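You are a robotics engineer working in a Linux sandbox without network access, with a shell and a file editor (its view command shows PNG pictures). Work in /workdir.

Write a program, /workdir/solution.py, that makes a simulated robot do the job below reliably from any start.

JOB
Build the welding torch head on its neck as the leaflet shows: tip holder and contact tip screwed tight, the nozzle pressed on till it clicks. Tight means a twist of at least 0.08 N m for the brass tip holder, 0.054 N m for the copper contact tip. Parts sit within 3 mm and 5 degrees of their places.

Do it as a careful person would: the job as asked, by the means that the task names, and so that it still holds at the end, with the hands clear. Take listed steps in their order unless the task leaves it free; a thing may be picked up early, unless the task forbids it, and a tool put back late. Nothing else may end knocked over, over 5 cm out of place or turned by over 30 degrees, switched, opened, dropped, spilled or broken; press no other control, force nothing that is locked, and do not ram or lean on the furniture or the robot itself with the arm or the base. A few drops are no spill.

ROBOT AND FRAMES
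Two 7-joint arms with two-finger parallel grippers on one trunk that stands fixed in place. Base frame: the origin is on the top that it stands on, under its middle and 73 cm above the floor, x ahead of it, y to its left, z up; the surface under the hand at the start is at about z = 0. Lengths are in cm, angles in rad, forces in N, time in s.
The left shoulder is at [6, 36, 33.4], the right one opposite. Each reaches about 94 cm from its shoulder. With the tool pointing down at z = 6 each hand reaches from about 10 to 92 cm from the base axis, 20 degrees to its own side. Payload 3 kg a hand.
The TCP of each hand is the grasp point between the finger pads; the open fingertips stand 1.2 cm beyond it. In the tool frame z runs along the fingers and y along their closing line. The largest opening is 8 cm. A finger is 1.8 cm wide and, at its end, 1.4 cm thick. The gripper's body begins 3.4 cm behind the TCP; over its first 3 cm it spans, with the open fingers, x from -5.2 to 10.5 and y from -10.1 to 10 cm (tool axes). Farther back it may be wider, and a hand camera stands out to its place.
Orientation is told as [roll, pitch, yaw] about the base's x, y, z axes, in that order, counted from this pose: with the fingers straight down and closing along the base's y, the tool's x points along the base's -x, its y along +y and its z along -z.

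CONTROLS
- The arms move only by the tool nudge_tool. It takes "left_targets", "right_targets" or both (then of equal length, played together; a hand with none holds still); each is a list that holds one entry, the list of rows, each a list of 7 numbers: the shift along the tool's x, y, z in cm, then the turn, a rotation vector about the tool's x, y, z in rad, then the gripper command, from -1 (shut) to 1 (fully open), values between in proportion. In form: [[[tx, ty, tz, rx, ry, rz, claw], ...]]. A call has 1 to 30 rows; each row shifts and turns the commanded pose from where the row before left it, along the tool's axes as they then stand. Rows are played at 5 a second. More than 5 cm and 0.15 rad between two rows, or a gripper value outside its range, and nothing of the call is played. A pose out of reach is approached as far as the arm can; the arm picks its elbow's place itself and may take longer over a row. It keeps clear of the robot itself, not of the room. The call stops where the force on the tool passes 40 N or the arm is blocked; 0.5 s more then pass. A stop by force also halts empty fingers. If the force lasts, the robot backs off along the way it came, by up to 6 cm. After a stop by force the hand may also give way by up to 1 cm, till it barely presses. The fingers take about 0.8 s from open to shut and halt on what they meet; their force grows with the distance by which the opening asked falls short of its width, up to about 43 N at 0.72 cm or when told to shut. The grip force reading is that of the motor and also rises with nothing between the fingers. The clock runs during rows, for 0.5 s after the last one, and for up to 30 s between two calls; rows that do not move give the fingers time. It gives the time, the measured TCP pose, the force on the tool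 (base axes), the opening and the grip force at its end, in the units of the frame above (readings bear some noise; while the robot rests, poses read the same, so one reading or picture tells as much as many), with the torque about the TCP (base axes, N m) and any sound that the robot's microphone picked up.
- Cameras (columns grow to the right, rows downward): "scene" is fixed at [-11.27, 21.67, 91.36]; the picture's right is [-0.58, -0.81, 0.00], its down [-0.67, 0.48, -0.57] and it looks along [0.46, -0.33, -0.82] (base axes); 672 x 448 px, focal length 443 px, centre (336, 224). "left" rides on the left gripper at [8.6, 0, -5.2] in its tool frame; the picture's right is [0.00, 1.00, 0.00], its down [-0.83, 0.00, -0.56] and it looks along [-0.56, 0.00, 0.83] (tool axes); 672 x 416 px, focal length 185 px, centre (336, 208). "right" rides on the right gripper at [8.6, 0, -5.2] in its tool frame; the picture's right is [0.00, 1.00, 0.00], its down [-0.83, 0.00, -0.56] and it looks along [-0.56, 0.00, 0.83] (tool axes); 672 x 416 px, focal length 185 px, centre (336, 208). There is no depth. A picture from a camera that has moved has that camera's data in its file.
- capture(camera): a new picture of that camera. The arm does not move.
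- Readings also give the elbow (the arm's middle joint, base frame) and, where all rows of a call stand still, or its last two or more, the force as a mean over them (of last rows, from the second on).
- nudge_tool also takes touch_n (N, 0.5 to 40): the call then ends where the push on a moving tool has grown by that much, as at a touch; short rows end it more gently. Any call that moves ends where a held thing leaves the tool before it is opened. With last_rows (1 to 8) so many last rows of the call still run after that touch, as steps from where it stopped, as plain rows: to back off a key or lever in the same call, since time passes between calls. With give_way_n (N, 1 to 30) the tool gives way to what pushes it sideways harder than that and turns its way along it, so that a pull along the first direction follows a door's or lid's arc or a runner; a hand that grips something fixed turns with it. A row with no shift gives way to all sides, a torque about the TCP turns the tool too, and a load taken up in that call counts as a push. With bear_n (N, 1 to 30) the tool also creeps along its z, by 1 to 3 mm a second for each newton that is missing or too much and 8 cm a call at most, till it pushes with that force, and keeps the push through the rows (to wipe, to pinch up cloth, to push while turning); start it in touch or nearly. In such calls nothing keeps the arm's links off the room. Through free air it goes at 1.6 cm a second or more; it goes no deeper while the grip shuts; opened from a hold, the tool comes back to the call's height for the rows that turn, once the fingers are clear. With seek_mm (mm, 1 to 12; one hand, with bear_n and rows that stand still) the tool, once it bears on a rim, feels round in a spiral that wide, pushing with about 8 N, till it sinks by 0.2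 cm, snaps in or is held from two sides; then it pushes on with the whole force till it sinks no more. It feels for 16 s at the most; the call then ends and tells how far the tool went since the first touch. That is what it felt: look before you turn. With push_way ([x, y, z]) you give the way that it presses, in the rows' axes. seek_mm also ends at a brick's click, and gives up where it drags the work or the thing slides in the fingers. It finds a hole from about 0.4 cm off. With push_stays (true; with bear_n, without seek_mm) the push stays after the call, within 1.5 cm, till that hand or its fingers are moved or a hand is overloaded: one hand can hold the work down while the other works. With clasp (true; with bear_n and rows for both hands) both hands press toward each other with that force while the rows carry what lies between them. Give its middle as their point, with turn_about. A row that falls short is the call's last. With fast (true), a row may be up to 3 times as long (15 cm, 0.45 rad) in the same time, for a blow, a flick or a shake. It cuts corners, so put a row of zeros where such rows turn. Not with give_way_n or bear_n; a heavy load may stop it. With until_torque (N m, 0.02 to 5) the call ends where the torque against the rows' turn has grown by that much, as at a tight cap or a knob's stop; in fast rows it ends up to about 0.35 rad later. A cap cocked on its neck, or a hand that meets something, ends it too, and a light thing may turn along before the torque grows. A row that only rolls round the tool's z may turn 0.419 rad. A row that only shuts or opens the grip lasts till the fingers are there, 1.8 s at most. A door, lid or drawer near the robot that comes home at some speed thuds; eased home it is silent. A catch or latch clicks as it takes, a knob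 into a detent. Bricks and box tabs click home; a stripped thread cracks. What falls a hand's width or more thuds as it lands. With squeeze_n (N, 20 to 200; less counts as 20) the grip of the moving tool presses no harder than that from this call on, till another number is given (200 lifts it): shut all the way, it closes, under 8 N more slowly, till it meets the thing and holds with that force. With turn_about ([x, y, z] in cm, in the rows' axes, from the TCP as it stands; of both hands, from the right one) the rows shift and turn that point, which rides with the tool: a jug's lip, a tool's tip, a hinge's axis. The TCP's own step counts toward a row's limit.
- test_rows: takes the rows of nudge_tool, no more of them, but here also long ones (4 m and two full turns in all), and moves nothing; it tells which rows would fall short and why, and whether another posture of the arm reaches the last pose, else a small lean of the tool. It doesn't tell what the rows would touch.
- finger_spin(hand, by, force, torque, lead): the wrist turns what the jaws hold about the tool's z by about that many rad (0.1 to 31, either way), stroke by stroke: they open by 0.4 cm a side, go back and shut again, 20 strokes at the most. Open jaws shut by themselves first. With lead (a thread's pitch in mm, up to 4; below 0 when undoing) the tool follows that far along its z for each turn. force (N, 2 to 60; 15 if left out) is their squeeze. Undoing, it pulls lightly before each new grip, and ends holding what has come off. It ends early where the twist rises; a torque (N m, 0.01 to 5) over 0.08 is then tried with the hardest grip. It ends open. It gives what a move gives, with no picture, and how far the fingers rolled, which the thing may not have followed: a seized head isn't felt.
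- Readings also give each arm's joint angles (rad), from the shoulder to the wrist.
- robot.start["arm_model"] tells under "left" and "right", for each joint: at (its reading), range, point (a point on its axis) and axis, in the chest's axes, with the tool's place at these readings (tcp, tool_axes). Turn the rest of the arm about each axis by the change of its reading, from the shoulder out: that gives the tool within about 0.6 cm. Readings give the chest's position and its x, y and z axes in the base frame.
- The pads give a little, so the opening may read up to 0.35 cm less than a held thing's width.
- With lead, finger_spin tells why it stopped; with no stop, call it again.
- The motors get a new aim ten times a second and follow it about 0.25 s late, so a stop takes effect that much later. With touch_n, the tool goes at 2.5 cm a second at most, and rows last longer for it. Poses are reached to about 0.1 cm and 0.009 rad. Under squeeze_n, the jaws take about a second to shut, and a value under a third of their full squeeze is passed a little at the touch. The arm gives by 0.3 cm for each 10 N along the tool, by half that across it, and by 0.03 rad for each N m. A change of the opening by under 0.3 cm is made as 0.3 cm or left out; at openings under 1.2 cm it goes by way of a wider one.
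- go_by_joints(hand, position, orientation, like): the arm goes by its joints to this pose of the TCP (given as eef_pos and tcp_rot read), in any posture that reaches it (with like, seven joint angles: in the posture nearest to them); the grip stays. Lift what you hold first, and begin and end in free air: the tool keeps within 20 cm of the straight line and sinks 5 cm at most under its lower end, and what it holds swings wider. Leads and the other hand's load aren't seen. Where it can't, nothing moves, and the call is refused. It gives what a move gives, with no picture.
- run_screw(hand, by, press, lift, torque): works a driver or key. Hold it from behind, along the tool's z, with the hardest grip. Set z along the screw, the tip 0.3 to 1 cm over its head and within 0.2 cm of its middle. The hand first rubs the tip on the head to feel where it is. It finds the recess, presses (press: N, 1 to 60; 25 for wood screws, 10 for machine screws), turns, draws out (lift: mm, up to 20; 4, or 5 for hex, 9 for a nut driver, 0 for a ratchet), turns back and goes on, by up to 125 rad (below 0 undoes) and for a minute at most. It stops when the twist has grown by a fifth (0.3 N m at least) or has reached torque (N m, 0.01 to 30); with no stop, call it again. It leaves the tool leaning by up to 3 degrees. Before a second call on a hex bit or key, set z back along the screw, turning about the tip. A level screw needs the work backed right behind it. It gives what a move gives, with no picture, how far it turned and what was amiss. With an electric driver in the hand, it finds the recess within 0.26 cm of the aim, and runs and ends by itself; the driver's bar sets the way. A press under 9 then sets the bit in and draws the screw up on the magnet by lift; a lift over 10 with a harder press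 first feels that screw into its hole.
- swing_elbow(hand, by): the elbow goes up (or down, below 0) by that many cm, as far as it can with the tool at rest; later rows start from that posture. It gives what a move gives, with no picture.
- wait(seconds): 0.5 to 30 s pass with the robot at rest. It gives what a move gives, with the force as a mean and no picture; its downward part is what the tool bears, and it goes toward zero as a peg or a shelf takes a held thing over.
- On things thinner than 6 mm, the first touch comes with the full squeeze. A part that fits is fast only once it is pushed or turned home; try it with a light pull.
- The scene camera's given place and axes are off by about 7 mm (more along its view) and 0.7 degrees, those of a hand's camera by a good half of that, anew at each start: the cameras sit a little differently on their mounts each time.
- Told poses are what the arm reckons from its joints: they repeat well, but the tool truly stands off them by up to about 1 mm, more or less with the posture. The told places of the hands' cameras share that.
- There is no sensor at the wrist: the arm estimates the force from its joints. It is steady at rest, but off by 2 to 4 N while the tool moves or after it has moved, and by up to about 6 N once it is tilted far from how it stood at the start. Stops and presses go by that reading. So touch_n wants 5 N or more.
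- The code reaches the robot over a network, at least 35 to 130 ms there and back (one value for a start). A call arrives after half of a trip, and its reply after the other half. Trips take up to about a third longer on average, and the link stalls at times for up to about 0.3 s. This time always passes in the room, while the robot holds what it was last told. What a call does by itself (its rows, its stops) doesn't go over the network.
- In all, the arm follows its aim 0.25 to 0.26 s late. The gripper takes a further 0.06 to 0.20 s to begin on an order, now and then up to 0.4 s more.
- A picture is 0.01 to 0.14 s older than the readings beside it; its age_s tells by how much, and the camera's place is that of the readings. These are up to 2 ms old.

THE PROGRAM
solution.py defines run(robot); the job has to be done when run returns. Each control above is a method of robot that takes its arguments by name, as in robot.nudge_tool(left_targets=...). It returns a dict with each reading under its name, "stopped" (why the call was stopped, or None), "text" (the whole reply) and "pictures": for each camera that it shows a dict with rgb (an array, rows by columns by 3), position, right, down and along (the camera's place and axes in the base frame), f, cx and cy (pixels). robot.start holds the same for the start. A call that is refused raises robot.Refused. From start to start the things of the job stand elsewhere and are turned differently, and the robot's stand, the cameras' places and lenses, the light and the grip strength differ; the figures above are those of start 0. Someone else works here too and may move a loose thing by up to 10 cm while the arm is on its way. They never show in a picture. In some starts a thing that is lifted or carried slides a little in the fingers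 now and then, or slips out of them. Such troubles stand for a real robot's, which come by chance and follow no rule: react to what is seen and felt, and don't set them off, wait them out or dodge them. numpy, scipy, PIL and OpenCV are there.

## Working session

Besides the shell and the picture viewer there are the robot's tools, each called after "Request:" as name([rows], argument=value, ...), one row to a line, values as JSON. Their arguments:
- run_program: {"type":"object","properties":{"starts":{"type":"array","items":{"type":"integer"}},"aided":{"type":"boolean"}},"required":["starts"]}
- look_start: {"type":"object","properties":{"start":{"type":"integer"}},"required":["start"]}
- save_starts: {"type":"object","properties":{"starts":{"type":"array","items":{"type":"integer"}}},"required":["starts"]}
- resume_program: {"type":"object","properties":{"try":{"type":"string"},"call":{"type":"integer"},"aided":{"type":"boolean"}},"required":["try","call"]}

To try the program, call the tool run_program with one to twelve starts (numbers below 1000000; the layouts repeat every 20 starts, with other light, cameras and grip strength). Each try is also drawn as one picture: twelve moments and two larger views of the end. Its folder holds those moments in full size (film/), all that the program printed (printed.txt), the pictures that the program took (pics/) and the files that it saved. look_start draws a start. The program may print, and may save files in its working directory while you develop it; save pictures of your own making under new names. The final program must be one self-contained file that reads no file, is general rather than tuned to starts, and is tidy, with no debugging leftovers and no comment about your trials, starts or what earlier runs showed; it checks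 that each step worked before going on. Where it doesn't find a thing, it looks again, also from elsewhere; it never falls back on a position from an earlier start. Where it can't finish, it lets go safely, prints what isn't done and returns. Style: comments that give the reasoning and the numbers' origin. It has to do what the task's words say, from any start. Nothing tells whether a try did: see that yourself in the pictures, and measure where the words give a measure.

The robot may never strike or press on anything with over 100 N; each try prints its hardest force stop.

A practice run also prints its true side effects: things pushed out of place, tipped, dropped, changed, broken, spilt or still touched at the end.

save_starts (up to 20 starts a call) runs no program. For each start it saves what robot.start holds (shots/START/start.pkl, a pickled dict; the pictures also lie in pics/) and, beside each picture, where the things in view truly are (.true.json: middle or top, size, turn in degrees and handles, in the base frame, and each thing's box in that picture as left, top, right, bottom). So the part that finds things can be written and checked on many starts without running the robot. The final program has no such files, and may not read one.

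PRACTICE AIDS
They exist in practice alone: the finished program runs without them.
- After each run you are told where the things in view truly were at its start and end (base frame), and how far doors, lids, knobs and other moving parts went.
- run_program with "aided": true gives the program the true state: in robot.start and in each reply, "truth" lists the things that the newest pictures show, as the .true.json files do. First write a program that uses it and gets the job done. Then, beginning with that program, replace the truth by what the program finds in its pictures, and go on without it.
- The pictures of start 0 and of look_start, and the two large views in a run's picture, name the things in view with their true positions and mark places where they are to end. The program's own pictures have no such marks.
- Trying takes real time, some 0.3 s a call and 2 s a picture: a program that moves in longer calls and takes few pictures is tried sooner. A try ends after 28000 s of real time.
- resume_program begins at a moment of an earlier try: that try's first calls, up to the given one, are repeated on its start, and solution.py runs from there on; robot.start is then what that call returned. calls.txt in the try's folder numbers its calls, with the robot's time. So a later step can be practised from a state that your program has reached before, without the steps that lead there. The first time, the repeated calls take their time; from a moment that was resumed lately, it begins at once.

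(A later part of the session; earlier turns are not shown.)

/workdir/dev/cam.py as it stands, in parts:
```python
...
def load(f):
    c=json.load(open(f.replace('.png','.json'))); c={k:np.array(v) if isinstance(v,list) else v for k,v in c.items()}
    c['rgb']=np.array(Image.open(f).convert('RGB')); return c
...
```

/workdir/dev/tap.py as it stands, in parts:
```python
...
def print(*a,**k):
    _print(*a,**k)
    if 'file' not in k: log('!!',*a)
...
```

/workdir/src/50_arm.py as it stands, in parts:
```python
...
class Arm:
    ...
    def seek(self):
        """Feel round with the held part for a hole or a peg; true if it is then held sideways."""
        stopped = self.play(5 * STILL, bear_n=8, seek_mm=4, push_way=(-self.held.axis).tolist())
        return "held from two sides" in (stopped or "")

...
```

Request:
run_program(starts=[207,200], aided=true)

```text
start 207: the program ran to its end; ended at 492 s after 229 calls; force stops 0; side effects: none; picture: runs/053_start207/film.png
truly, at the start (base frame, cm): insulator ring middle [26.9, -8.0, 0.6], turned -40.0 degrees; gas diffuser middle [25.9, -13.6, 1.1], turned -10.0 degrees; brass tip holder middle [24.9, 5.7, 0.7], turned -171.0 degrees; copper contact tip middle [40.1, -9.3, 0.5], turned 135.0 degrees; gas nozzle middle [32.9, 10.6, 1.2], turned 45.0 degrees; torch head leaflet middle [57.5, -8.5, 13.3], turned -91.0 degrees; striped capacitor middle [37.0, -36.5, 3.5], turned -90.0 degrees; board relay middle [37.5, -42.9, 2.1], turned 0.0 degrees; striped capacitor middle [30.0, -36.5, 3.5], turned 0.0 degrees; power board leaflet middle [57.4, -60.0, 13.3], turned -90.0 degrees; board relay middle [30.5, -42.9, 2.1], turned 0.0 degrees; pink parts pad middle [30.0, -39.5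, 0.6], turned -90.0 degrees; striped capacitor middle [23.0, -36.5, 3.5], turned 180.0 degrees
truly, at the end (base frame, cm): insulator ring middle [26.9, -8.0, 0.6], turned -40.0 degrees; gas diffuser middle [25.9, -13.6, 1.1], turned -10.0 degrees; brass tip holder middle [32.0, -8.0, 9.5], turned -27.0 degrees; copper contact tip middle [40.1, -9.3, 0.5], turned 135.0 degrees; gas nozzle middle [32.9, 10.6, 1.2], turned 45.0 degrees; contact tip rack middle [21.0, -14.5, 0.6], turned -90.0 degrees; torch head leaflet middle [57.5, -8.5, 13.3], turned -91.0 degrees; striped capacitor middle [30.0, -36.5, 3.5], turned 0.0 degrees; striped capacitor middle [37.0, -36.5, 3.5], turned -90.0 degrees; power board leaflet middle [57.4, -60.0, 13.3], turned -90.0 degrees; striped capacitor middle [23.0, -36.5, 3.5], turned 180.0 degrees; pink parts pad middle [30.0, -39.5, 0.6], turned -90.0 degrees; board relay middle [30.5, -42.9, 2.1], turned 0.0 degrees; board relay middle [37.5, -42.9, 2.1], turned 0.0 degrees; ring choke middle [23.0, -42.9, 2.6], turned 0.0 degrees
19.007 None
6.493 None [(9.5, -23)]
0.04 0.01T[(9.5, -23)]
0.06 0.00T[(9.5, -24)]
0.08 0.00T[(9.5, -25)]
0.1 0.01T[(9.5, -26)]
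0.12 0.02T[(9.5, -27)]
0.15 0.01T[(9.5, -27)]
0.18 0.03T[(9.5, -27)]
0.21 0.53[(9.5, -27)] 0.34T[(9.5, -27)]
0.25 0.53[(9.5, -27)] 0.39T[(9.5, -27)]
0.3 0.53[(9.5, -27)] 0.52[(9.5, -27)] 0.11T[(9.5, -27)]

start 200: the program ran to its end; ended at 746 s after 344 calls; force stops 0; side effects: none; picture: runs/053_start200/film.png
truly, at the start (base frame, cm): insulator ring middle [27.8, 2.9, 0.6], turned -118.0 degrees; gas diffuser middle [12.9, -3.3, 1.1], turned -131.0 degrees; brass tip holder middle [34.9, -13.9, 0.7], turned 74.0 degrees; copper contact tip middle [39.4, -22.5, 0.5], turned 16.0 degrees; gas nozzle middle [28.4, -23.5, 1.2], turned 87.0 degrees; torch head leaflet middle [55.4, -0.9, 13.3], turned -89.0 degrees; power board leaflet middle [62.4, -60.0, 13.3], turned -90.0 degrees; board relay middle [42.5, -42.9, 2.1], turned 0.0 degrees; striped capacitor middle [42.0, -36.5, 3.5], turned -90.0 degrees; board relay middle [35.5, -42.9, 2.1], turned 0.0 degrees; striped capacitor middle [35.0, -36.5, 3.5], turned 0.0 degrees; pink parts pad middle [35.0, -39.5, 0.6], turned -90.0 degrees; ring choke middle [28.0, -42.9, 2.6], turned 0.0 degrees; striped capacitor middle [28.0, -36.5, 3.5], turned 180.0 degrees
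truly, at the end (base frame, cm): insulator ring middle [27.8, 2.9, 0.6], turned -118.0 degrees; gas diffuser middle [12.9, -3.3, 1.1], turned -131.0 degrees; brass tip holder middle [37.0, -8.0, 9.5], turned 27.0 degrees; copper contact tip middle [39.4, -22.5, 0.5], turned 16.0 degrees; gas nozzle middle [28.4, -23.5, 1.2], turned 87.0 degrees; contact tip rack middle [26.0, -14.5, 0.6], turned -90.0 degrees; torch head leaflet middle [55.4, -0.9, 13.3], turned -89.0 degrees; striped capacitor middle [35.0, -36.5, 3.5], turned 0.0 degrees; striped capacitor middle [42.0, -36.5, 3.5], turned -90.0 degrees; striped capacitor middle [28.0, -36.5, 3.5], turned 180.0 degrees; pink parts pad middle [35.0, -39.5, 0.6], turned -90.0 degrees; board relay middle [35.5, -42.9, 2.1], turned 0.0 degrees; board relay middle [42.5, -42.9, 2.1], turned 0.0 degrees; ring choke middle [28.0, -42.9, 2.6], turned 0.0 degrees
19.007 None
6.493 None [(9.5, 27)]
0.04 -0.00T[(9.5, 27)]
0.06 0.01[(9.5, 27)] 0.00[(9.5, 27)] 0.00[(9.5, 27)] 0.00[(9.5, 27)]
0.08 0.00[(9.5, 27)] 0.00[(9.5, 27)] 0.00[(9.5, 27)] 0.00[(9.5, 27)]
0.1 0.00[(9.5, 27)] 0.00[(9.5, 27)] 0.00[(9.5, 27)] 0.00[(9.5, 27)]
0.12 0.00[(9.5, 27)] 0.00[(9.5, 27)] 0.00[(9.5, 27)] 0.00[(9.5, 27)]
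0.15 0.00[(9.5, 27)] 0.00[(9.5, 27)] 0.00[(9.5, 27)] 0.00[(9.5, 27)]
0.18 0.00[(9.5, 27)] 0.00[(9.5, 27)] 0.00[(9.5, 27)] 0.00[(9.5, 27)]
0.21 0.00[(9.5, 27)] 0.00[(9.5, 27)] 0.00[(9.5, 27)] 0.00[(9.5, 27)]
0.25 0.00[(9.5, 27)] 0.00[(9.5, 27)] 0.00[(9.5, 27)] 0.00[(9.5, 27)]
0.3 0.00[(9.5, 27)] 0.00[(9.5, 27)] 0.00[(9.5, 27)] 0.00[(9.5, 27)]
```

```bash
cd /workdir && cat > solution.py <<'E'
def run(robot):
    import numpy as np
    hand=min(('left','right'),key=lambda h:robot.start[h+'_eef_pos'][2])
    def yaw():
        r=robot.capture(camera=hand)
        return [(t['centre'][2],t['foot_top_z'],int(t['yaw'])) for t in r['truth'] if 'tip holder' in t['name']]
    def rows(rs,claw,**k): return robot.nudge_tool(**{hand+'_targets':[[list(r)+[claw] for r in rs]]},**k)
    r=robot.start; print(yaw(),r[hand+'_eef_pos'])
    op=r[hand+'_opening']; cl=op/4-1
    for q0 in (-0.2,-0.5,-0.8,-1.1,-1.4,-1.7):
        q=r[hand+'_joint angles'][6]; d=q-q0
        n=int(abs(d)/0.3)+1
        rows([[0,0,0,0,0,d/n]]*n+[[0]*6]*2,cl)
        a=rows([[0]*6]*3,-1.0,squeeze_n=200)
        r=rows([[0,0,0.001,0,0,0.05]]*24,-1.0,until_torque=0.35)
        print(q0,a[hand+'_opening'],'rolled %.3f'%(a[hand+'_joint angles'][6]-r[hand+'_joint angles'][6]),(r['stopped'] or '')[:20],yaw(),r.get('heard'),r[hand+'_opening'],r[hand+'_wrist_force'])
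        r=rows([[0]*6],cl)
    for tq in (0.12,0.15,0.2,0.25,0.3,0.4):
        r=robot.finger_spin(hand=hand,by=2.0,force=40,torque=tq,lead=1.25)
        print(tq,r['fingers rolled'],r['strokes'],r['stopped'],r.get('heard'),yaw())
E
```

```text
(no output)
```

Request:
resume_program(try="053_start207", call=229, aided=true)

```text
start 207: the program ran to its end; ended at 682 s after 43 calls; force stops 0; side effects: none; picture: runs/054_start207/film.png
truly, at the start (base frame, cm): insulator ring middle [26.9, -8.0, 0.6], turned -40.0 degrees; gas diffuser middle [25.9, -13.6, 1.1], turned -10.0 degrees; brass tip holder middle [24.9, 5.7, 0.7], turned -171.0 degrees; copper contact tip middle [40.1, -9.3, 0.5], turned 135.0 degrees; gas nozzle middle [32.9, 10.6, 1.2], turned 45.0 degrees; torch head leaflet middle [57.5, -8.5, 13.3], turned -91.0 degrees; striped capacitor middle [37.0, -36.5, 3.5], turned -90.0 degrees; board relay middle [37.5, -42.9, 2.1], turned 0.0 degrees; striped capacitor middle [30.0, -36.5, 3.5], turned 0.0 degrees; power board leaflet middle [57.4, -60.0, 13.3], turned -90.0 degrees; board relay middle [30.5, -42.9, 2.1], turned 0.0 degrees; pink parts pad middle [30.0, -39.5, 0.6], turned -90.0 degrees; striped capacitor middle [23.0, -36.5, 3.5], turned 180.0 degrees
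truly, at the end (base frame, cm): insulator ring middle [26.9, -8.0, 0.6], turned -40.0 degrees; gas diffuser middle [25.9, -13.6, 1.1], turned -10.0 degrees; brass tip holder middle [32.0, -8.0, 9.5], turned -27.0 degrees; copper contact tip middle [40.1, -9.3, 0.5], turned 135.0 degrees; gas nozzle middle [32.9, 10.6, 1.2], turned 45.0 degrees; contact tip rack middle [21.0, -14.5, 0.6], turned -90.0 degrees; torch head leaflet middle [57.5, -8.5, 13.3], turned -91.0 degrees; striped capacitor middle [30.0, -36.5, 3.5], turned 0.0 degrees; striped capacitor middle [37.0, -36.5, 3.5], turned -90.0 degrees; power board leaflet middle [57.4, -60.0, 13.3], turned -90.0 degrees; striped capacitor middle [23.0, -36.5, 3.5], turned 180.0 degrees; pink parts pad middle [30.0, -39.5, 0.6], turned -90.0 degrees; board relay middle [30.5, -42.9, 2.1], turned 0.0 degrees; board relay middle [37.5, -42.9, 2.1], turned 0.0 degrees; ring choke middle [23.0, -42.9, 2.6], turned 0.0 degrees
[(9.5, [8.2, 10.8], -27)] [32.17, -7.87, 10.32]
-0.2 1.32 rolled 1.079  [(9.5, [8.2, 10.8], -27)] None 1.33 [-0.9, 0.7, 1.1]
-0.5 1.33 rolled 0.630 stopped in row 15 (l [(9.5, [8.2, 10.8], -27)] None 1.33 [-2.1, 2.1, -0.4]
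-0.8 1.33 rolled 1.057  [(9.5, [8.2, 10.8], -27)] None 1.32 [-1.5, 0.7, -0.4]
-1.1 1.32 rolled 1.054  [(9.5, [8.2, 10.8], -27)] None 1.32 [-1.4, -0.7, -0.4]
-1.4 1.31 rolled 1.051  [(9.5, [8.2, 10.8], -27)] None 1.32 [-1.9, -1.4, -0.7]
-1.7 1.31 rolled 1.067  [(9.5, [8.2, 10.8], -27)] None 1.32 [-1.5, 1.2, -0.6]
0.12 0.035 2 the twist at the wrist rose to the torque asked for None [(9.5, [8.2, 10.8], -25)]
0.15 0.035 2 the twist at the wrist rose to the torque asked for None [(9.5, [8.2, 10.8], -27)]
0.2 2.007 3 None None [(9.5, [8.2, 10.8], -27)]
0.25 2.007 2 None None [(9.5, [8.2, 10.8], -27)]
0.3 2.007 2 None None [(9.5, [8.2, 10.8], -27)]
0.4 2.007 3 None None [(9.5, [8.2, 10.8], -27)]
```

```bash
cd /workdir && python3 - <<'E'
import pickle,glob
for g in sorted(glob.glob('runs/049*/rec.pkl')+glob.glob('runs/048*/rec.pkl')):
    start,rec=pickle.load(open(g,'rb'))
    seq=[];sp=0
    for i,(n,k,r) in enumerate(rec):
        if isinstance(r,tuple): continue
        if n=='finger_spin': sp+=1
        if n=='capture':
            d={t['name'].split()[-1]:(t['centre'][2],t['yaw']) for t in r.get('truth',[]) if t['name'] in('brass tip holder','copper contact tip')}
            seq.append((sp,d))
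    def at(s,w,last):
        x=[d[w] for p,d in seq if p==s and w in d]
        return (x[-1] if last else x[0]) if x else (0,0)
    h0,h1,h2=at(0,'holder',1),at(3,'holder',0),at(6,'holder',0)
    t0,t1=at(3,'tip',1),at(6,'tip',0)
    print(g[5:17],'holder',h0,h1,h2,'turned %4d %4d'%((h0[1]-h1[1])%360,(h0[1]-h2[1])%360),' tip',t0,t1,'turned rel %4d'%((t0[1]-t1[1]-(h1[1]-h2[1]))%360))
E
grep -n finger_spin runs/053_start207/calls.txt runs/053_start200/calls.txt; ls runs/053_start207/pics | tail -5
```

```text
048_start100 holder (10.0, -155.0) (9.5, 142.0) (9.5, 142.0) turned   63   63  tip (12.1, 20.0) (11.7, 22.0) turned rel  358
048_start103 holder (10.0, -27.0) (9.5, -105.0) (9.5, -105.0) turned   78   78  tip (12.1, 24.0) (11.7, 25.0) turned rel  359
048_start109 holder (10.0, -26.0) (9.5, -110.0) (9.5, -110.0) turned   84   84  tip (12.1, -18.0) (11.7, -17.0) turned rel  359
048_start112 holder (10.0, -26.0) (9.5, -159.0) (9.4, 65.0) turned  133  269  tip (12.0, -20.0) (11.6, -148.0) turned rel  352
048_start113 holder (10.0, -28.0) (9.5, -119.0) (9.5, -119.0) turned   91   91  tip (12.1, 36.0) (11.7, 35.0) turned rel    1
048_start116 holder (10.0, 85.0) (9.5, -106.0) (9.5, -106.0) turned  191  191  tip (12.0, -38.0) (11.6, -36.0) turned rel  358
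049_start200 holder (10.0, 29.0) (9.5, -70.0) (9.5, -70.0) turned   99   99  tip (12.0, 33.0) (11.6, 33.0) turned rel    0
049_start201 holder (10.0, 109.0) (9.5, -52.0) (9.4, -122.0) turned  161  231  tip (12.0, -24.0) (11.6, -91.0) turned rel  357
049_start202 holder (10.0, -36.0) (9.5, -133.0) (9.5, -133.0) turned   97   97  tip (12.1, -24.0) (11.7, -24.0) turned rel    0
049_start203 holder (10.0, -28.0) (9.5, -35.0) (9.5, -35.0) turned    7    7  tip (12.1, 33.0) (11.7, 33.0) turned rel    0
049_start204 holder (10.0, -59.0) (9.5, 157.0) (9.4, 62.0) turned  144  239  tip (12.0, -22.0) (11.6, -116.0) turned rel  359
049_start205 holder (10.0, -29.0) (9.5, -57.0) (9.5, -57.0) turned   28   28  tip (12.1, -33.0) (11.7, -30.0) turned rel  357
049_start206 holder (10.0, -29.0) (9.5, -168.0) (9.4, 105.0) turned  139  226  tip (12.0, -21.0) (11.6, -107.0) turned rel  359
049_start207 holder (10.0, -28.0) (9.5, -167.0) (9.4, 101.0) turned  139  231  tip (12.0, 33.0) (11.6, -56.0) turned rel  357
049_start208 holder (10.0, 128.0) (9.5, 49.0) (9.5, 49.0) turned   79   79  tip (12.1, -38.0) (11.7, -38.0) turned rel    0
049_start209 holder (10.0, -37.0) (9.5, 157.0) (9.4, 89.0) turned  166  234  tip (12.0, -35.0) (11.6, -96.0) turned rel  353
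049_start210 holder (10.0, -28.0) (9.5, -93.0) (9.5, -93.0) turned   65   65  tip (12.1, 38.0) (11.7, 38.0) turned rel    0
049_start211 holder (10.0, 63.0) (9.5, -77.0) (9.4, 136.0) turned  140  287  tip (12.0, -24.0) (11.6, -172.0) turned rel    1
runs/053_start207/calls.txt:157:157 344.9 s finger_spin
runs/053_start207/calls.txt:158:158 372.8 s finger_spin
runs/053_start200/calls.txt:157:157 345.2 s finger_spin
runs/053_start200/calls.txt:158:158 371.6 s finger_spin
253_left.png
258_left.json
258_left.png
263_left.json
263_left.png
```

```bash
cd /workdir && for d in runs/048* runs/049*; do echo -n "${d:5:12} "; grep "= find_on_neck" $d/log.txt | sed -E 's/.*-> ([a-z]+)@\[ *[-0-9.]+ +[-0-9.]+ +([-0-9.]+) *\].*/\1 \2/' | tr '\n' ' ' | cut -c1-170; echo -n " | "; grep "= neck" $d/log.txt | sed -E 's/.*, ([0-9.]+)\]/\1/' | tr '\n' ' '; echo; done | grep -v '^$'
cat > solution.py <<'E'
def run(robot):
    hand=min(('left','right'),key=lambda h:robot.start[h+'_eef_pos'][2])
    def yaw():
        r=robot.capture(camera=hand)
        return [(t['centre'][2],t['foot_top_z'],int(t['yaw'])) for t in r['truth'] if 'tip holder' in t['name']]
    print(yaw(),robot.start[hand+'_eef_pos'])
    r=robot.finger_spin(hand=hand,by=31,force=22,torque=0.12,lead=1.25); print(r['fingers rolled'],r['stopped'],yaw())
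    r=robot.finger_spin(hand=hand,by=31,force=22,torque=0.12,lead=1.25); print(r['fingers rolled'],r['stopped'],yaw())
E
```

```text
048_start100 ring 7.63 holder 9.93 holder 9.43 diffuser 9.41 tip 11.95 tip 11.54 nozzle 10.08 nozzle 9.37 
 | 7.877 7.9 
048_start103 ring 7.58 holder 9.95 holder 9.4 diffuser 9.35 tip 11.89 tip 11.5 nozzle 10.03 nozzle 9.29 
 | 7.819 7.842 
048_start109 ring 7.58 holder 9.98 holder 9.4 diffuser 9.39 tip 11.96 tip 11.53 nozzle 10.03 nozzle 9.37 
 | 7.883 7.836 
048_start112 ring 7.56 holder 9.94 holder 9.4 diffuser 9.37 tip 11.9 tip 11.47 nozzle 10.06 nozzle 9.33 
 | 7.826 7.872 
048_start113 ring 7.56 holder 9.96 holder 9.43 diffuser 9.38 tip 11.93 tip 11.56 nozzle 10.1 nozzle 9.37 
 | 7.853 7.916 
048_start116 ring 7.59 holder 9.96 holder 9.41 diffuser 9.36 tip 11.89 tip 11.52 nozzle 10.32 nozzle 9.43 
 | 7.854 7.873 
049_start200 ring 7.63 holder 9.93 holder 9.4 diffuser 9.4 tip 11.93 tip 11.51 nozzle 10.32 nozzle 9.37 
 | 7.861 7.896 
049_start201 ring 7.6 holder 9.97 holder 9.41 diffuser 9.37 tip 11.94 tip 11.53 nozzle 10.06 nozzle 9.36 
 | 7.871 7.943 
049_start202 ring 7.57 holder 9.96 holder 9.4 diffuser 9.39 tip 11.95 tip 11.51 nozzle 10.29 nozzle 9.36 
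 | 7.919 7.815 
049_start203 ring 7.62 holder 10. holder 9.5 diffuser 9.44 tip 11.99 tip 11.57 nozzle 10.31 nozzle 9.39 
 | 7.92 7.935 
049_start204 ring 7.58 holder 10.03 holder 9.47 diffuser 9.37 tip 11.99 tip 11.58 nozzle 10.25 nozzle 9.44 
 | 7.927 7.966 
049_start205 ring 7.62 holder 9.95 holder 9.41 diffuser 9.39 tip 11.99 tip 11.57 nozzle 10.24 nozzle 9.32 
 | 7.89 7.814 
049_start206 ring 7.63 holder 9.98 holder 9.42 diffuser 9.4 tip 12. tip 11.57 nozzle 9.63 nozzle 9.46 
 | 7.898 7.898 
049_start207 ring 7.57 holder 9.91 holder 9.36 diffuser 9.33 tip 11.95 tip 11.54 nozzle 9.96 nozzle 9.29 
 | 7.871 7.795 
049_start208 ring 7.59 holder 9.96 holder 9.41 diffuser 9.36 tip 11.91 tip 11.51 nozzle 10.08 nozzle 9.36 
 | 7.844 7.869 
049_start209 ring 7.58 holder 9.95 holder 9.37 diffuser 9.36 tip 11.92 tip 11.52 nozzle 10.11 nozzle 9.49 
 | 7.95 7.857 
049_start210 ring 7.64 holder 10. holder 9.41 diffuser 9.41 tip 11.96 tip 11.55 nozzle 10.27 nozzle 9.38 
 | 7.883 7.847 
049_start211 ring 7.57 holder 9.92 holder 9.39 diffuser 9.41 tip 11.99 tip 11.52 nozzle 10.3 nozzle 9.53 
 | 7.821 7.919 
```

Request:
resume_program(try="053_start207", call=156, aided=true)

```text
start 207: the program ran to its end; ended at 389 s after 5 calls; force stops 0; side effects: none; picture: runs/055_start207/film.png
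truly, at the start (base frame, cm): insulator ring middle [26.9, -8.0, 0.6], turned -40.0 degrees; gas diffuser middle [25.9, -13.6, 1.1], turned -10.0 degrees; brass tip holder middle [24.9, 5.7, 0.7], turned -171.0 degrees; copper contact tip middle [40.1, -9.3, 0.5], turned 135.0 degrees; gas nozzle middle [32.9, 10.6, 1.2], turned 45.0 degrees; torch head leaflet middle [57.5, -8.5, 13.3], turned -91.0 degrees; striped capacitor middle [37.0, -36.5, 3.5], turned -90.0 degrees; board relay middle [37.5, -42.9, 2.1], turned 0.0 degrees; striped capacitor middle [30.0, -36.5, 3.5], turned 0.0 degrees; power board leaflet middle [57.4, -60.0, 13.3], turned -90.0 degrees; board relay middle [30.5, -42.9, 2.1], turned 0.0 degrees; pink parts pad middle [30.0, -39.5, 0.6], turned -90.0 degrees; striped capacitor middle [23.0, -36.5, 3.5], turned 180.0 degrees
truly, at the end (base frame, cm): insulator ring middle [26.9, -8.0, 0.6], turned -40.0 degrees; gas diffuser middle [25.9, -13.6, 1.1], turned -10.0 degrees; brass tip holder middle [32.0, -8.0, 9.5], turned -27.0 degrees; copper contact tip middle [40.1, -9.3, 0.5], turned 135.0 degrees; gas nozzle middle [32.9, 10.6, 1.2], turned 45.0 degrees; contact tip rack middle [21.0, -14.5, 0.6], turned -90.0 degrees; torch head leaflet middle [57.5, -8.5, 13.3], turned -91.0 degrees; striped capacitor middle [30.0, -36.5, 3.5], turned 0.0 degrees; striped capacitor middle [37.0, -36.5, 3.5], turned -90.0 degrees; power board leaflet middle [57.4, -60.0, 13.3], turned -90.0 degrees; striped capacitor middle [23.0, -36.5, 3.5], turned 180.0 degrees; pink parts pad middle [30.0, -39.5, 0.6], turned -90.0 degrees; board relay middle [30.5, -42.9, 2.1], turned 0.0 degrees; board relay middle [37.5, -42.9, 2.1], turned 0.0 degrees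; ring choke middle [23.0, -42.9, 2.6], turned 0.0 degrees
[(10.0, [8.7, 11.3], -28)] [32.07, -7.9, 10.84]
20.246 None [(9.6, [8.3, 10.9], -108)]
4.555 the twist at the wrist rose to the torque asked for [(9.5, [8.2, 10.8], -27)]
```

```bash
cd /workdir && sed -n 150,203p runs/049_start207/calls.txt | tr '\n' ';' | cut -c1-1500; echo; grep -n -A22 ">> put_on" runs/049_start207/log.txt | sed -n 24,60p | cut -c1-230
cat > dev/fine.py <<'E'
def run(robot):
    import numpy as np
    hand=min(('left','right'),key=lambda h:robot.start[h+'_eef_pos'][2])
    def st():
        r=robot.capture(camera=hand)
        d={t['name'].split()[-1]:t for t in r['truth'] if t['name'] in('brass tip holder','insulator ring')}
        return d['holder']['centre'][2],d['holder']['yaw'],d['ring']['yaw'] if 'ring' in d else None
    z,y,ry=st(); tot=0; out=[(0,z,ry)]
    for i in range(70):
        r=robot.finger_spin(hand=hand,by=0.45,force=22,torque=0.12,lead=1.25)
        z,y2,ry=st(); tot+=(y-y2+30)%360-30; y=y2
        if (z,ry)!=out[-1][1:] or r['stopped']: out.append((int(tot),z,ry))
        if r['stopped']: break
    print(out,r['stopped'])
E
cp dev/fine.py solution.py
```

```text
150 262.5 s test_rows;151 265.8 s nudge_tool;152 267.2 s nudge_tool;153 267.4 s capture;154 268.9 s nudge_tool;155 272.2 s nudge_tool;156 272.3 s capture;157 274.0 s nudge_tool;158 275.2 s nudge_tool;159 276.5 s nudge_tool;160 276.6 s test_rows;161 282.1 s nudge_tool;162 282.2 s capture;163 284.0 s nudge_tool;164 286.8 s go_by_joints;165 289.9 s go_by_joints;166 290.1 s test_rows;167 292.3 s nudge_tool;168 293.7 s nudge_tool;169 293.9 s capture;170 297.4 s nudge_tool;171 297.5 s capture;172 301.1 s nudge_tool;173 301.2 s capture;174 303.0 s nudge_tool;175 303.1 s capture;176 304.7 s nudge_tool;177 306.0 s nudge_tool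;178 307.0 s nudge_tool;179 308.9 s nudge_tool;180 310.7 s nudge_tool;181 311.9 s nudge_tool;182 317.1 s go_by_joints;183 319.9 s go_by_joints;184 320.1 s test_rows;185 324.8 s nudge_tool;186 324.9 s capture;187 326.4 s nudge_tool;188 328.2 s nudge_tool;189 333.7 s nudge_tool;190 334.9 s nudge_tool;191 336.0 s nudge_tool;192 337.2 s nudge_tool;193 338.7 s nudge_tool;194 342.1 s nudge_tool;195 342.2 s capture;196 345.7 s nudge_tool;197 345.9 s capture;198 347.7 s nudge_tool;199 348.9 s nudge_tool;200 351.7 s nudge_tool;201 413.6 s finger_spin;202 466.8 s finger_spin;203 481.6 s finger_spin;

--
228:>> put_on (, left)
229-#184 test l eve every row is in reach
230-#185 nudge l t 324.8 [32.07, -7.86, 13.56] [0.002, 0.005, -0.498] op 1.29 F [-1.8, 1.2, 0.0] targets=20 
231-#186 capture left ring [32.0, -8.0, 7.6]/0 diffuser [25.9, -13.6, 1.1]/0 holder [32.0, -7.9, 12.2]/2 tip [40.1, -9.3, 0.5]/90 nozzle [32.9, 10.6, 1.2]/90
232-  = refit_held (holder@[32.09 -7.87 12.12]/[-0. -0.  1.], v186, [32.07 -7.86 13.56], [[-0.88  0.48 -0.  ] [ 0.48  0.88  0.  ] [ 0.    0.   -1.  ]) -> holder@[32.09 -7.87 12.12]/[-0. -0.  1.] 0.1s
233-#187 nudge l t 326.4 [32.05, -7.89, 12.33] [0.002, 0.005, -0.498] op 1.29 F [-0.6, 1.3, -0.3] targets=4 
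234-#188 nudge l t 328.2 [32.04, -7.93, 11.38] [0.003, 0.006, -0.495] op 1.29 F [-1.7, 0.8, 0.2] targets=7 touch_n=7.0 stopped in row 5 (left hand): the force on the tool changed by as much
235-#189 nudge l t 333.7 [32.03, -7.92, 11.37] [-0.005, -0.007, -0.499] op 1.29 F [-1.0, 0.1, 0.0] targets=5 bear_n=8 seek_mm=4 stopped in row 5 (left hand): it sank and bears again, or is held from the left tool went since the fi
236-#190 nudge l t 334.9 [32.03, -7.92, 11.36] [-0.005, -0.007, -0.499] op 2.89 F [-1.3, 0.8, 0.0] targets=1 
237-#191 nudge l t 336.0 [32.01, -7.89, 13.27] [-0.005, -0.007, -0.499] op 2.89 F [-0.8, 0.5, -0.4] targets=2 
238-#192 nudge l t 337.2 [32.01, -7.89, 13.26] [-0.005, -0.007, -0.499] op 6.0 F [-0.8, 0.5, -0.5] targets=1 
239-#193 nudge l t 338.7 [32.05, -7.92, 13.12] [0.002, 0.002, -0.499] op 6.0 F [-1.3, 0.8, -0.3] targets=4 
240-#194 nudge l t 342.1 [32.06, -7.91, 13.1] [0.002, -0.002, 0.796] op 6.0 F [-1.2, 0.7, 0.7] targets=14 
241-#195 capture left ring [32.0, -8.0, 7.6]/0 diffuser [25.9, -13.6, 1.1]/0 holder [32.0, -8.0, 10.0]/0 tip [40.1, -9.3, 0.5]/90 nozzle [32.9, 10.6, 1.2]/90
242-#196 nudge l t 345.7 [32.07, -7.91, 13.09] [0.002, 0.002, -0.499] op 6.0 F [-0.3, 1.0, -0.7] targets=14 
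243-#197 capture left ring [32.0, -8.0, 7.6]/0 diffuser [25.9, -13.6, 1.1]/0 holder [32.0, -8.0, 10.0]/0 tip [40.1, -9.3, 0.5]/90 nozzle [32.9, 10.6, 1.2]/90
244-  = find_on_neck (holder@[32.07 -7.89  9.5 ]/[0. 0. 1.], (v195, v197)) -> holder@[32.11 -7.92  9.91]/[-0.01 -0.    1.  ] 0.3s
245->> screw (, left, holder@[32.11 -7.92  9.91]/[-0.01 -0.    1.  ])
246-#198 nudge l t 347.7 [32.06, -7.89, 13.28] [0.002, 0.002, -0.499] op 6.0 F [-0.2, 0.7, -1.5] targets=4 
247-#199 nudge l t 348.9 [32.06, -7.89, 13.27] [0.002, 0.002, -0.499] op 2.39 F [-0.2, 0.7, -1.5] targets=1 
248-#200 nudge l t 351.7 [32.11, -7.85, 10.82] [0.002, 0.002, -0.499] op 2.39 F [-1.2, 1.0, 0.2] targets=11 touch_n=7.0 
249-#201 finge l t 413.6 [32.07, -7.85, 10.3] [0.0, 0.003, 1.232] op 2.22 F [-1.1, 0.3, -0.8] by=31 force=22 torque=0.12 lead=1.25  fingers rolled: 20.246 strokes: 7
250-#202 finge l t 466.8 [32.06, -7.98, 10.22] [0.002, -0.003, -1.63] op 2.22 F [-2.0, 0.6, -1.0] by=31 force=22 torque=0.12 lead=1.25 the twist at the wrist rose to the torque asked for fingers rolled: 6.789 strokes: 6
--
302:>> put_on (, left)
303-#242 test l eve every row is in reach
304-#243 nudge l t 540.8 [32.11, -7.88, 14.54] [0.0, -0.003, -0.498] op 1.89 F [-2.3, 0.2, -0.6] targets=29 
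305-#244 capture left ring [32.0, -8.0, 7.6]/0 diffuser [32.0, -8.0, 13.6]/0 holder [32.0, -8.0, 9.5]/0 tip [40.1, -9.3, 0.5]/90 nozzle [32.9, 10.6, 1.2]/90
306-  = refit_held (diffuser@[32.08 -7.86 13.61]/[-0.  0.  1.], v244, [32.11 -7.88 14.54], [[-0.88  0.48  0.  ] [ 0.48  0.88 -0.  ] [-0.    0.   -1.  ]) -> diffuser@[32.08 -7.86 13.61]/[-0.  0.  1.] 0.1s
307-#245 nudge l t 542.5 [32.13, -7.91, 13.37] [0.0, -0.003, -0.498] op 1.89 F [-1.3, 0.4, -0.2] targets=4 
308-#246 nudge l t 545.9 [32.1, -7.92, 10.19] [0.0, -0.003, -0.498] op 1.89 F [-1.8, 0.2, 0.5] targets=15 touch_n=7.0 stopped in row 13 (left hand): the force on the tool changed by as muc
309-#247 nudge l t 546.9 [32.11, -7.91, 10.18] [0.0, -0.003, -0.498] op 3.49 F [-1.5, 0.4, 0.2] targets=1 
310-#248 nudge l t 547.9 [32.09, -7.92, 12.4] [0.0, -0.003, -0.498] op 3.49 F [-1.0, 1.0, -1.1] targets=2 
311-#249 nudge l t 549.2 [32.09, -7.92, 12.39] [0.0, -0.003, -0.498] op 6.0 F [-1.0, 1.0, -1.1] targets=1 
312-#250 nudge l t 550.6 [32.09, -7.91, 12.18] [0.0, -0.003, -0.498] op 6.0 F [-1.3, 1.4, -0.6] targets=4 
313-#251 nudge l t 554.1 [32.1, -7.89, 12.14] [0.0, 0.003, 0.8] op 6.0 F [-1.3, 1.9, -0.1] targets=14 
```

Request:
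resume_program(try="049_start207", call=200, aided=true)

```text
start 207: the program ran to its end; ended at 881 s after 125 calls; force stops 0; side effects: none; picture: runs/056_start207/film.png
truly, at the start (base frame, cm): insulator ring middle [26.9, -8.0, 0.6], turned -40.0 degrees; gas diffuser middle [25.9, -13.6, 1.1], turned -10.0 degrees; brass tip holder middle [24.9, 5.7, 0.7], turned -171.0 degrees; copper contact tip middle [40.1, -9.3, 0.5], turned 135.0 degrees; gas nozzle middle [32.9, 10.6, 1.2], turned 45.0 degrees; torch head leaflet middle [57.5, -8.5, 13.3], turned -91.0 degrees; striped capacitor middle [37.0, -36.5, 3.5], turned -90.0 degrees; board relay middle [37.5, -42.9, 2.1], turned 0.0 degrees; striped capacitor middle [30.0, -36.5, 3.5], turned 0.0 degrees; power board leaflet middle [57.4, -60.0, 13.3], turned -90.0 degrees; board relay middle [30.5, -42.9, 2.1], turned 0.0 degrees; pink parts pad middle [30.0, -39.5, 0.6], turned -90.0 degrees; striped capacitor middle [23.0, -36.5, 3.5], turned 180.0 degrees
truly, at the end (base frame, cm): insulator ring middle [32.0, -8.0, 7.6], turned 78.0 degrees; gas diffuser middle [25.9, -13.6, 1.1], turned -10.0 degrees; brass tip holder middle [32.0, -8.0, 9.5], turned -154.0 degrees; copper contact tip middle [40.1, -9.3, 0.5], turned 135.0 degrees; gas nozzle middle [32.9, 10.6, 1.2], turned 45.0 degrees; contact tip rack middle [21.0, -14.5, 0.6], turned -90.0 degrees; torch head leaflet middle [57.5, -8.5, 13.3], turned -91.0 degrees; striped capacitor middle [30.0, -36.5, 3.5], turned 0.0 degrees; striped capacitor middle [37.0, -36.5, 3.5], turned -90.0 degrees; power board leaflet middle [57.4, -60.0, 13.3], turned -90.0 degrees; striped capacitor middle [23.0, -36.5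, 3.5], turned 180.0 degrees; pink parts pad middle [30.0, -39.5, 0.6], turned -90.0 degrees; board relay middle [30.5, -42.9, 2.1], turned 0.0 degrees; board relay middle [37.5, -42.9, 2.1], turned 0.0 degrees; ring choke middle [23.0, -42.9, 2.6], turned 0.0 degrees
[(0, 10.0, 113.0), (232, 9.9, 113.0), (517, 9.8, 113.0), (798, 9.7, 113.0), (1076, 9.6, 113.0), (1383, 9.5, 113.0), (1511, 9.5, 112.0), (1537, 9.5, 106.0), (1551, 9.5, 93.0), (1566, 9.5, 78.0)] the twist at the wrist rose to the torque asked for
```

Request:
resume_program(try="053_start207", call=156, aided=true)

```text
start 207: the program ran to its end; ended at 758 s after 113 calls; force stops 0; side effects: none; picture: runs/057_start207/film.png
truly, at the start (base frame, cm): insulator ring middle [26.9, -8.0, 0.6], turned -40.0 degrees; gas diffuser middle [25.9, -13.6, 1.1], turned -10.0 degrees; brass tip holder middle [24.9, 5.7, 0.7], turned -171.0 degrees; copper contact tip middle [40.1, -9.3, 0.5], turned 135.0 degrees; gas nozzle middle [32.9, 10.6, 1.2], turned 45.0 degrees; torch head leaflet middle [57.5, -8.5, 13.3], turned -91.0 degrees; striped capacitor middle [37.0, -36.5, 3.5], turned -90.0 degrees; board relay middle [37.5, -42.9, 2.1], turned 0.0 degrees; striped capacitor middle [30.0, -36.5, 3.5], turned 0.0 degrees; power board leaflet middle [57.4, -60.0, 13.3], turned -90.0 degrees; board relay middle [30.5, -42.9, 2.1], turned 0.0 degrees; pink parts pad middle [30.0, -39.5, 0.6], turned -90.0 degrees; striped capacitor middle [23.0, -36.5, 3.5], turned 180.0 degrees
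truly, at the end (base frame, cm): insulator ring middle [26.9, -8.0, 0.6], turned -40.0 degrees; gas diffuser middle [25.9, -13.6, 1.1], turned -10.0 degrees; brass tip holder middle [32.0, -8.0, 9.5], turned -19.0 degrees; copper contact tip middle [40.1, -9.3, 0.5], turned 135.0 degrees; gas nozzle middle [32.9, 10.6, 1.2], turned 45.0 degrees; contact tip rack middle [21.0, -14.5, 0.6], turned -90.0 degrees; torch head leaflet middle [57.5, -8.5, 13.3], turned -91.0 degrees; striped capacitor middle [30.0, -36.5, 3.5], turned 0.0 degrees; striped capacitor middle [37.0, -36.5, 3.5], turned -90.0 degrees; power board leaflet middle [57.4, -60.0, 13.3], turned -90.0 degrees; striped capacitor middle [23.0, -36.5, 3.5], turned 180.0 degrees; pink parts pad middle [30.0, -39.5, 0.6], turned -90.0 degrees; board relay middle [30.5, -42.9, 2.1], turned 0.0 degrees; board relay middle [37.5, -42.9, 2.1], turned 0.0 degrees; ring choke middle [23.0, -42.9, 2.6], turned 0.0 degrees
[(0, 10.0, -40.0), (155, 10.0, None), (180, 10.0, -40.0), (232, 9.9, -40.0), (516, 9.8, -40.0), (797, 9.7, -40.0), (1077, 9.6, -40.0), (1387, 9.5, -40.0), (1431, 9.5, -40.0)] the twist at the wrist rose to the torque asked for
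```

```bash
cd /workdir && python3 - <<'E'
import pickle,glob
rows=[]
for g in sorted(glob.glob('runs/049*/rec.pkl')+glob.glob('runs/048*/rec.pkl')+glob.glob('runs/047*/rec.pkl')+glob.glob('runs/046*/rec.pkl')):
    start,rec=pickle.load(open(g,'rb'))
    seq=[];sp=0;tip=False;seek=''
    for i,(n,k,r) in enumerate(rec):
        if isinstance(r,tuple): continue
        if n=='finger_spin': sp=1 if k['lead']==1.25 else 2
        if n=='capture':
            d={t['name'].split()[-1]:t for t in r.get('truth',[]) if t['name'] in('brass tip holder','insulator ring')}
            seq.append((sp,d))
    def at(s,w,last):
        x=[d[w] for p,d in seq if p==s and w in d]
        return (x[-1] if last else x[0]) if x else None
    h0,h1,h2=at(0,'holder',1),at(1,'holder',0),at(2,'holder',0)
    r0,r1,r2=at(0,'ring',1),at(1,'ring',0),at(2,'ring',0)
    if not(h0 and h1 and h2 and r0 and r1 and r2): continue
    rows.append(((h0['yaw']-h1['yaw'])%360,(h0['yaw']-h2['yaw'])%360,(r0['yaw']-r1['yaw']+20)%360-20,(r0['yaw']-r2['yaw']+20)%360-20,g[5:17],r0['centre'],r0['tilt'],r0['foot_top_z'],r1['centre'],r1['tilt']))
for r in sorted(rows): print('holder %3d %3d ring %3d %3d'%r[:4],*r[4:])
E
```

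```text
holder   7   7 ring   0   0 049_start203 [37.0, 7.0, 7.6] 0 [7.0, 8.2] [37.0, 7.0, 7.6] 0
holder  28  28 ring   0   0 049_start205 [37.0, 12.0, 7.6] 0 [7.0, 8.2] [37.0, 12.0, 7.6] 0
holder  43  43 ring   0   0 046_start119 [37.0, 12.0, 7.6] 0 [7.0, 8.2] [37.0, 12.0, 7.6] 0
holder  63  63 ring   0   0 048_start100 [37.0, -8.0, 7.6] 0 [7.0, 8.2] [37.0, -8.0, 7.6] 0
holder  65  65 ring   0   0 049_start210 [37.0, 12.0, 7.6] 0 [7.0, 8.2] [37.0, 12.0, 7.6] 0
holder  78  78 ring   0   0 048_start103 [37.0, 7.0, 7.6] 0 [7.0, 8.2] [37.0, 7.0, 7.6] 0
holder  79  79 ring   0   0 049_start208 [32.0, -8.0, 7.6] 0 [7.0, 8.2] [32.0, -8.0, 7.6] 0
holder  80  80 ring   0   0 046_start104 [32.0, -3.0, 7.6] 0 [7.0, 8.2] [32.0, -3.0, 7.6] 0
holder  80  80 ring   0   0 046_start108 [32.0, -8.0, 7.6] 0 [7.0, 8.2] [32.0, -8.0, 7.6] 0
holder  84  84 ring   1   1 048_start109 [32.0, -8.0, 7.6] 0 [7.0, 8.2] [32.0, -8.0, 7.6] 0
holder  91  91 ring   1   1 048_start113 [32.0, 2.0, 7.6] 0 [7.0, 8.2] [32.0, 2.0, 7.6] 0
holder  92  92 ring   0   0 047_start121 [32.0, -3.0, 7.6] 0 [7.0, 8.2] [32.0, -3.0, 7.6] 0
holder  97  97 ring   0   0 046_start101 [32.0, -3.0, 7.6] 0 [7.0, 8.2] [32.0, -3.0, 7.6] 0
holder  97  97 ring   0   0 049_start202 [37.0, -8.0, 7.6] 0 [7.0, 8.2] [37.0, -8.0, 7.6] 0
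holder  99  99 ring   2   2 049_start200 [37.0, -8.0, 7.6] 0 [7.0, 8.2] [37.0, -8.0, 7.6] 0
holder 128 220 ring  36  99 046_start111 [37.0, 2.0, 7.6] 0 [7.0, 8.2] [37.0, 2.0, 7.6] 0
holder 131 210 ring  36  78 047_start107 [32.0, -8.0, 7.6] 0 [7.0, 8.2] [32.0, -8.0, 7.6] 0
holder 132 220 ring  37  92 047_start114 [37.0, 2.0, 7.6] 0 [7.0, 8.2] [37.0, 2.0, 7.6] 0
holder 132 288 ring  38 141 047_start117 [37.0, 7.0, 7.6] 0 [7.0, 8.2] [37.0, 7.0, 7.6] 0
holder 133 269 ring  43 160 048_start112 [32.0, -3.0, 7.6] 0 [7.0, 8.2] [32.0, -3.0, 7.6] 0
holder 139 226 ring  39 100 049_start206 [32.0, -3.0, 7.6] 0 [7.0, 8.2] [32.0, -3.0, 7.6] 0
holder 139 231 ring  42  98 049_start207 [32.0, -8.0, 7.6] 0 [7.0, 8.2] [32.0, -8.0, 7.6] 0
holder 140 287 ring  41 167 049_start211 [37.0, 2.0, 7.6] 0 [7.0, 8.2] [37.0, 2.0, 7.6] 0
holder 144 239 ring  45 115 049_start204 [32.0, -3.0, 7.6] 0 [7.0, 8.2] [32.0, -3.0, 7.6] 0
holder 146 285 ring  39 131 046_start105 [37.0, 12.0, 7.6] 0 [7.0, 8.2] [37.0, 12.0, 7.6] 0
holder 152 211 ring  53 101 047_start124 [32.0, -3.0, 7.6] 0 [7.0, 8.2] [32.0, -3.0, 7.6] 0
holder 161 231 ring  63 124 049_start201 [32.0, -3.0, 7.6] 0 [7.0, 8.2] [32.0, -3.0, 7.6] 0
holder 166 234 ring  49 103 049_start209 [32.0, -8.0, 7.6] 0 [7.0, 8.2] [32.0, -8.0, 7.6] 0
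holder 184 283 ring  70 174 047_start118 [37.0, 2.0, 7.6] 0 [7.0, 8.2] [37.0, 2.0, 7.6] 0
holder 191 191 ring  35  35 048_start116 [37.0, 2.0, 7.6] 0 [7.0, 8.2] [37.0, 2.0, 7.6] 0
```

```bash
cd /workdir && python3 - <<'E'
import pickle,glob,re
rows=[]
for g in sorted(glob.glob('runs/04[4-9]*/rec.pkl')):
    start,rec=pickle.load(open(g,'rb'))
    seq=[];sp=0;seek=[];t1=None;hand=None
    for i,(n,k,r) in enumerate(rec):
        if isinstance(r,tuple): continue
        if n=='finger_spin':
            sp=1 if k['lead']==1.25 else 2
            if t1 is None: t1=r['t']; hand=k['hand']; first=r['fingers rolled']
        if n=='nudge_tool' and k.get('seek_mm') and sp==0:
            h='left' if 'left_targets' in k else 'right'
            seek.append((r['t'],r[h+'_eef_pos'][2],re.findall(r'first touch[^|\n]*',r['text'])[-1][11:60] if 'first touch' in r['text'] else ''))
        if n=='capture':
            d={t['name'].split()[-1]:t for t in r.get('truth',[]) if t['name'] in('brass tip holder','insulator ring')}
            seq.append((sp,d))
    def at(s,w,last):
        x=[d[w] for p,d in seq if p==s and w in d]
        return (x[-1] if last else x[0]) if x else None
    h0,h1,h2=at(0,'holder',1),at(1,'holder',0),at(2,'holder',0)
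    r0=at(0,'ring',1); rs=at(0,'ring',0); hs=at(0,'holder',0)
    if not(h0 and h1 and h2 and r0): continue
    rows.append(((h0['yaw']-h1['yaw'])%360,(h0['yaw']-h2['yaw'])%360,h0['yaw'],h2['yaw'],r0['yaw'],rs['yaw'],hs['yaw'],hs['tilt'],g[5:17],hand[0],seek))
pickle.dump(rows,open('dev/phase.pkl','wb'))
for r in sorted(rows): print('turn %3d %3d h0 %4d hend %4d ring %4d ringstart %4d hstart %4d/%d'%r[:8],*r[8:])
E
```

```text
turn   6   6 h0   26 hend   20 ring  -54 ringstart  -83 hstart   74/90 044_start115 r [(380.4, 11.36, ': [-0.01, -0.01, 0.0]')]
turn   7   7 h0  -28 hend  -35 ring  -36 ringstart   22 hstart  -82/90 049_start203 l [(324.1, 11.43, ': [0.0, 0.0, 0.0]')]
turn  28  28 h0  -29 hend  -57 ring   85 ringstart  102 hstart  -61/90 049_start205 l [(325.2, 11.37, ': [-0.01, 0.0, 0.0]')]
turn  43  43 h0  -28 hend  -71 ring  -31 ringstart   90 hstart -180/90 046_start119 l [(353.3, 11.51, ': [-0.01, 0.0, 0.0]')]
turn  63  63 h0 -155 hend  142 ring -146 ringstart -118 hstart   74/90 048_start100 r [(715.5, 11.38, ': [-0.01, -0.01, -0.01]')]
turn  65  65 h0  -28 hend  -93 ring -125 ringstart  117 hstart -123/90 049_start210 l [(311.7, 11.4, ': [-0.01, 0.0, 0.0]')]
turn  78  78 h0  -27 hend -105 ring  -36 ringstart   22 hstart  -82/90 048_start103 l [(329.0, 11.39, ': [-0.02, 0.01, -0.01]')]
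turn  79  79 h0  128 hend   49 ring -135 ringstart -106 hstart    9/90 049_start208 r [(459.1, 11.38, ': [-0.01, -0.01, 0.0]')]
turn  80  80 h0 -149 hend  131 ring -112 ringstart -139 hstart -152/90 046_start104 r [(633.3, 11.34, ': [0.0, -0.01, -0.01]')]
turn  80  80 h0  128 hend   48 ring -135 ringstart -106 hstart    9/90 046_start108 r [(418.3, 11.37, ': [0.0, 0.0, 0.0]')]
turn  84  84 h0  -26 hend -110 ring  175 ringstart -157 hstart   11/90 048_start109 l [(387.1, 11.48, ': [-0.02, 0.01, -0.01]')]
turn  91  91 h0  -28 hend -119 ring  -89 ringstart  169 hstart -175/90 048_start113 l [(323.8, 11.31, ': [-0.01, 0.01, -0.01]')]
turn  92  92 h0  -26 hend -118 ring  -52 ringstart   -6 hstart   62/90 047_start121 l [(600.7, 11.44, ': [0.01, -0.01, -0.02]')]
turn  95  95 h0  -38 hend -133 ring -174 ringstart -146 hstart -170/90 044_start102 l [(405.2, 11.35, ': [-0.01, 0.01, -0.01]')]
turn  97  97 h0 -164 hend   99 ring   22 ringstart   -6 hstart   62/90 046_start101 l [(722.2, 11.38, ': [-0.01, 0.01, 0.0]')]
turn  97  97 h0  -36 hend -133 ring -174 ringstart -146 hstart -170/90 049_start202 l [(392.4, 11.41, ': [-0.01, 0.01, 0.0]')]
turn  99  99 h0   29 hend  -70 ring -146 ringstart -118 hstart   74/90 049_start200 r [(324.4, 11.44, ': [-0.02, -0.01, -0.01]')]
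turn 128 220 h0  -57 hend   83 ring -129 ringstart   67 hstart  169/90 046_start111 l [(211.7, 8.32, ': [-0.04, -0.06, 0.0]'), (384.9, 11.42, ': [-0.01, 0.02, 0.0]')]
turn 131 210 h0  -29 hend  121 ring  112 ringstart  -40 hstart -171/90 047_start107 l [(321.2, 11.36, ': [0.0, 0.01, -0.03]')]
turn 132 220 h0  -24 hend  116 ring  -26 ringstart    4 hstart  159/90 047_start114 l [(390.8, 11.45, ': [-0.01, 0.01, -0.01]')]
turn 132 288 h0  -29 hend   43 ring -104 ringstart   18 hstart  175/90 047_start117 l [(351.8, 11.44, ': [-0.01, 0.01, 0.0]')]
turn 133 269 h0  -26 hend   65 ring  153 ringstart  124 hstart   41/90 048_start112 l [(565.4, 11.35, ': [0.05, -0.02, -0.06]')]
turn 136 289 h0  -29 hend   42 ring   70 ringstart  117 hstart -123/90 044_start110 l [(306.7, 11.4, ': [-0.01, 0.0, -0.01]')]
turn 139 139 h0  -30 hend -169 ring  -98 ringstart   22 hstart -111/90 044_start106 l [(381.3, 11.41, ': [-0.01, 0.01, 0.0]')]
turn 139 226 h0  -29 hend  105 ring -145 ringstart   22 hstart -111/90 049_start206 l [(356.6, 11.47, ': [-0.01, 0.01, 0.0]')]
turn 139 231 h0  -28 hend  101 ring  113 ringstart  -40 hstart -171/90 049_start207 l [(333.7, 11.37, ': [-0.01, 0.01, -0.01]')]
turn 140 287 h0   63 hend  136 ring -129 ringstart   67 hstart  169/90 049_start211 r [(571.3, 11.75, ': [-0.02, -0.02, -0.01]')]
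turn 144 239 h0  -59 hend   62 ring -111 ringstart -139 hstart -152/90 049_start204 l [(436.8, 11.4, ': [0.0, 0.01, 0.0]')]
turn 146 285 h0  -30 hend   45 ring   68 ringstart  102 hstart  -61/90 046_start105 l [(315.6, 11.36, ': [-0.01, 0.0, 0.0]')]
turn 152 211 h0  -56 hend   93 ring -111 ringstart -139 hstart -152/90 047_start124 l [(444.8, 11.5, ': [-0.01, 0.01, 0.0]')]
turn 161 231 h0  109 hend -122 ring  -52 ringstart   -6 hstart   62/90 049_start201 l [(466.1, 11.4, ': [-0.01, 0.01, 0.0]')]
turn 166 234 h0  -37 hend   89 ring  174 ringstart -157 hstart   11/90 049_start209 l [(419.6, 11.3, ': [-0.02, 0.01, 0.0]')]
turn 184 283 h0  -35 hend   42 ring  -36 ringstart   -2 hstart -113/90 047_start118 l [(477.1, 11.47, ': [-0.03, 0.02, -0.03]')]
turn 191 191 h0   85 hend -106 ring -148 ringstart -171 hstart   93/90 048_start116 l [(701.7, 11.4, ': [-0.01, 0.01, -0.01]')]
```

```bash
cd /workdir && grep -n finger_spin runs/049_start203/calls.txt | head -3; cat > dev/ringexp.py <<'E'
def run(robot):
    import numpy as np
    from scipy.spatial.transform import Rotation as Ro
    hand=min(('left','right'),key=lambda h:robot.start[h+'_eef_pos'][2])
    S={'r':robot.start}
    def st():
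        r=robot.capture(camera=hand)
        d={t['name'].split()[-1]:t for t in r['truth'] if t['name'] in('brass tip holder','insulator ring')}
        return d['holder']['centre'][2],int(d['holder']['yaw']),'ring',int(d['ring']['yaw']),d['ring']['centre'],d['ring']['tilt']
    def R(): return Ro.from_euler('xyz',S['r'][hand+'_tcp_rot']).as_matrix()@np.diag([-1.,1,-1])
    def P(): return np.array(S['r'][hand+'_eef_pos'])
    def go(d,claw,roll=0,n=3,**k):
        v=np.array(d,float)@R()/n
        S['r']=robot.nudge_tool(**{hand+'_targets':[[[*map(float,v),0,0,roll/n,claw]]*n+[[0]*6+[claw]]*2]},**k)
    def spin(by,**k):
        S['r']=r=robot.finger_spin(hand=hand,by=by,force=22,lead=1.25 if by>0 else -1.25,**k); return r
    def tighten(tag):
        for _ in range(3):
            r=spin(31,torque=0.1)
            if r['stopped']: break
        print(tag,'->',st(),flush=True)
    home=P().copy()
    def ring(d,roll=0):
        p=P().copy()
        go([0,0,0],-0.1); 
        q=S['r'][hand+'_joint angles'][6]; go([0,0,0],-0.1,roll=q+1.0,n=10)
        go([home[0]-P()[0],home[1]-P()[1],8.35-P()[2]],-0.1)
        go([0,0,0],-1,n=1,squeeze_n=20)
        go(d,-1,roll=0); 
        if roll: go([0,0,0],-1,roll=roll,n=4)
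        f=S['r'][hand+'_wrist_force']
        go([0,0,0],-0.1); go([home[0]-P()[0],home[1]-P()[1],p[2]-P()[2]],-0.1); go([0,0,0],-0.42)
        return f
    print(st())
    tighten('plain')
    for d,roll in EXPS:
        for _ in range(1): r=spin(-5.0)
        go([0,0,0],-0.42)
        f=ring(d,roll) if d is not None else None
        s=st()
        tighten('%s %s F%s undone %s'%(d,roll,f,s[:4]))
EXPS=[(None,0),([0,0,0],0),([0.15,0,0],0),([-0.15,0,0],0),([0,0.15,0],0),([0,-0.15,0],0),([0,0,0],0.3),([0,0,0],0)]
E
cp dev/ringexp.py solution.py
```

```text
203:203 403.2 s finger_spin
204:204 437.0 s finger_spin
205:205 448.4 s finger_spin
```

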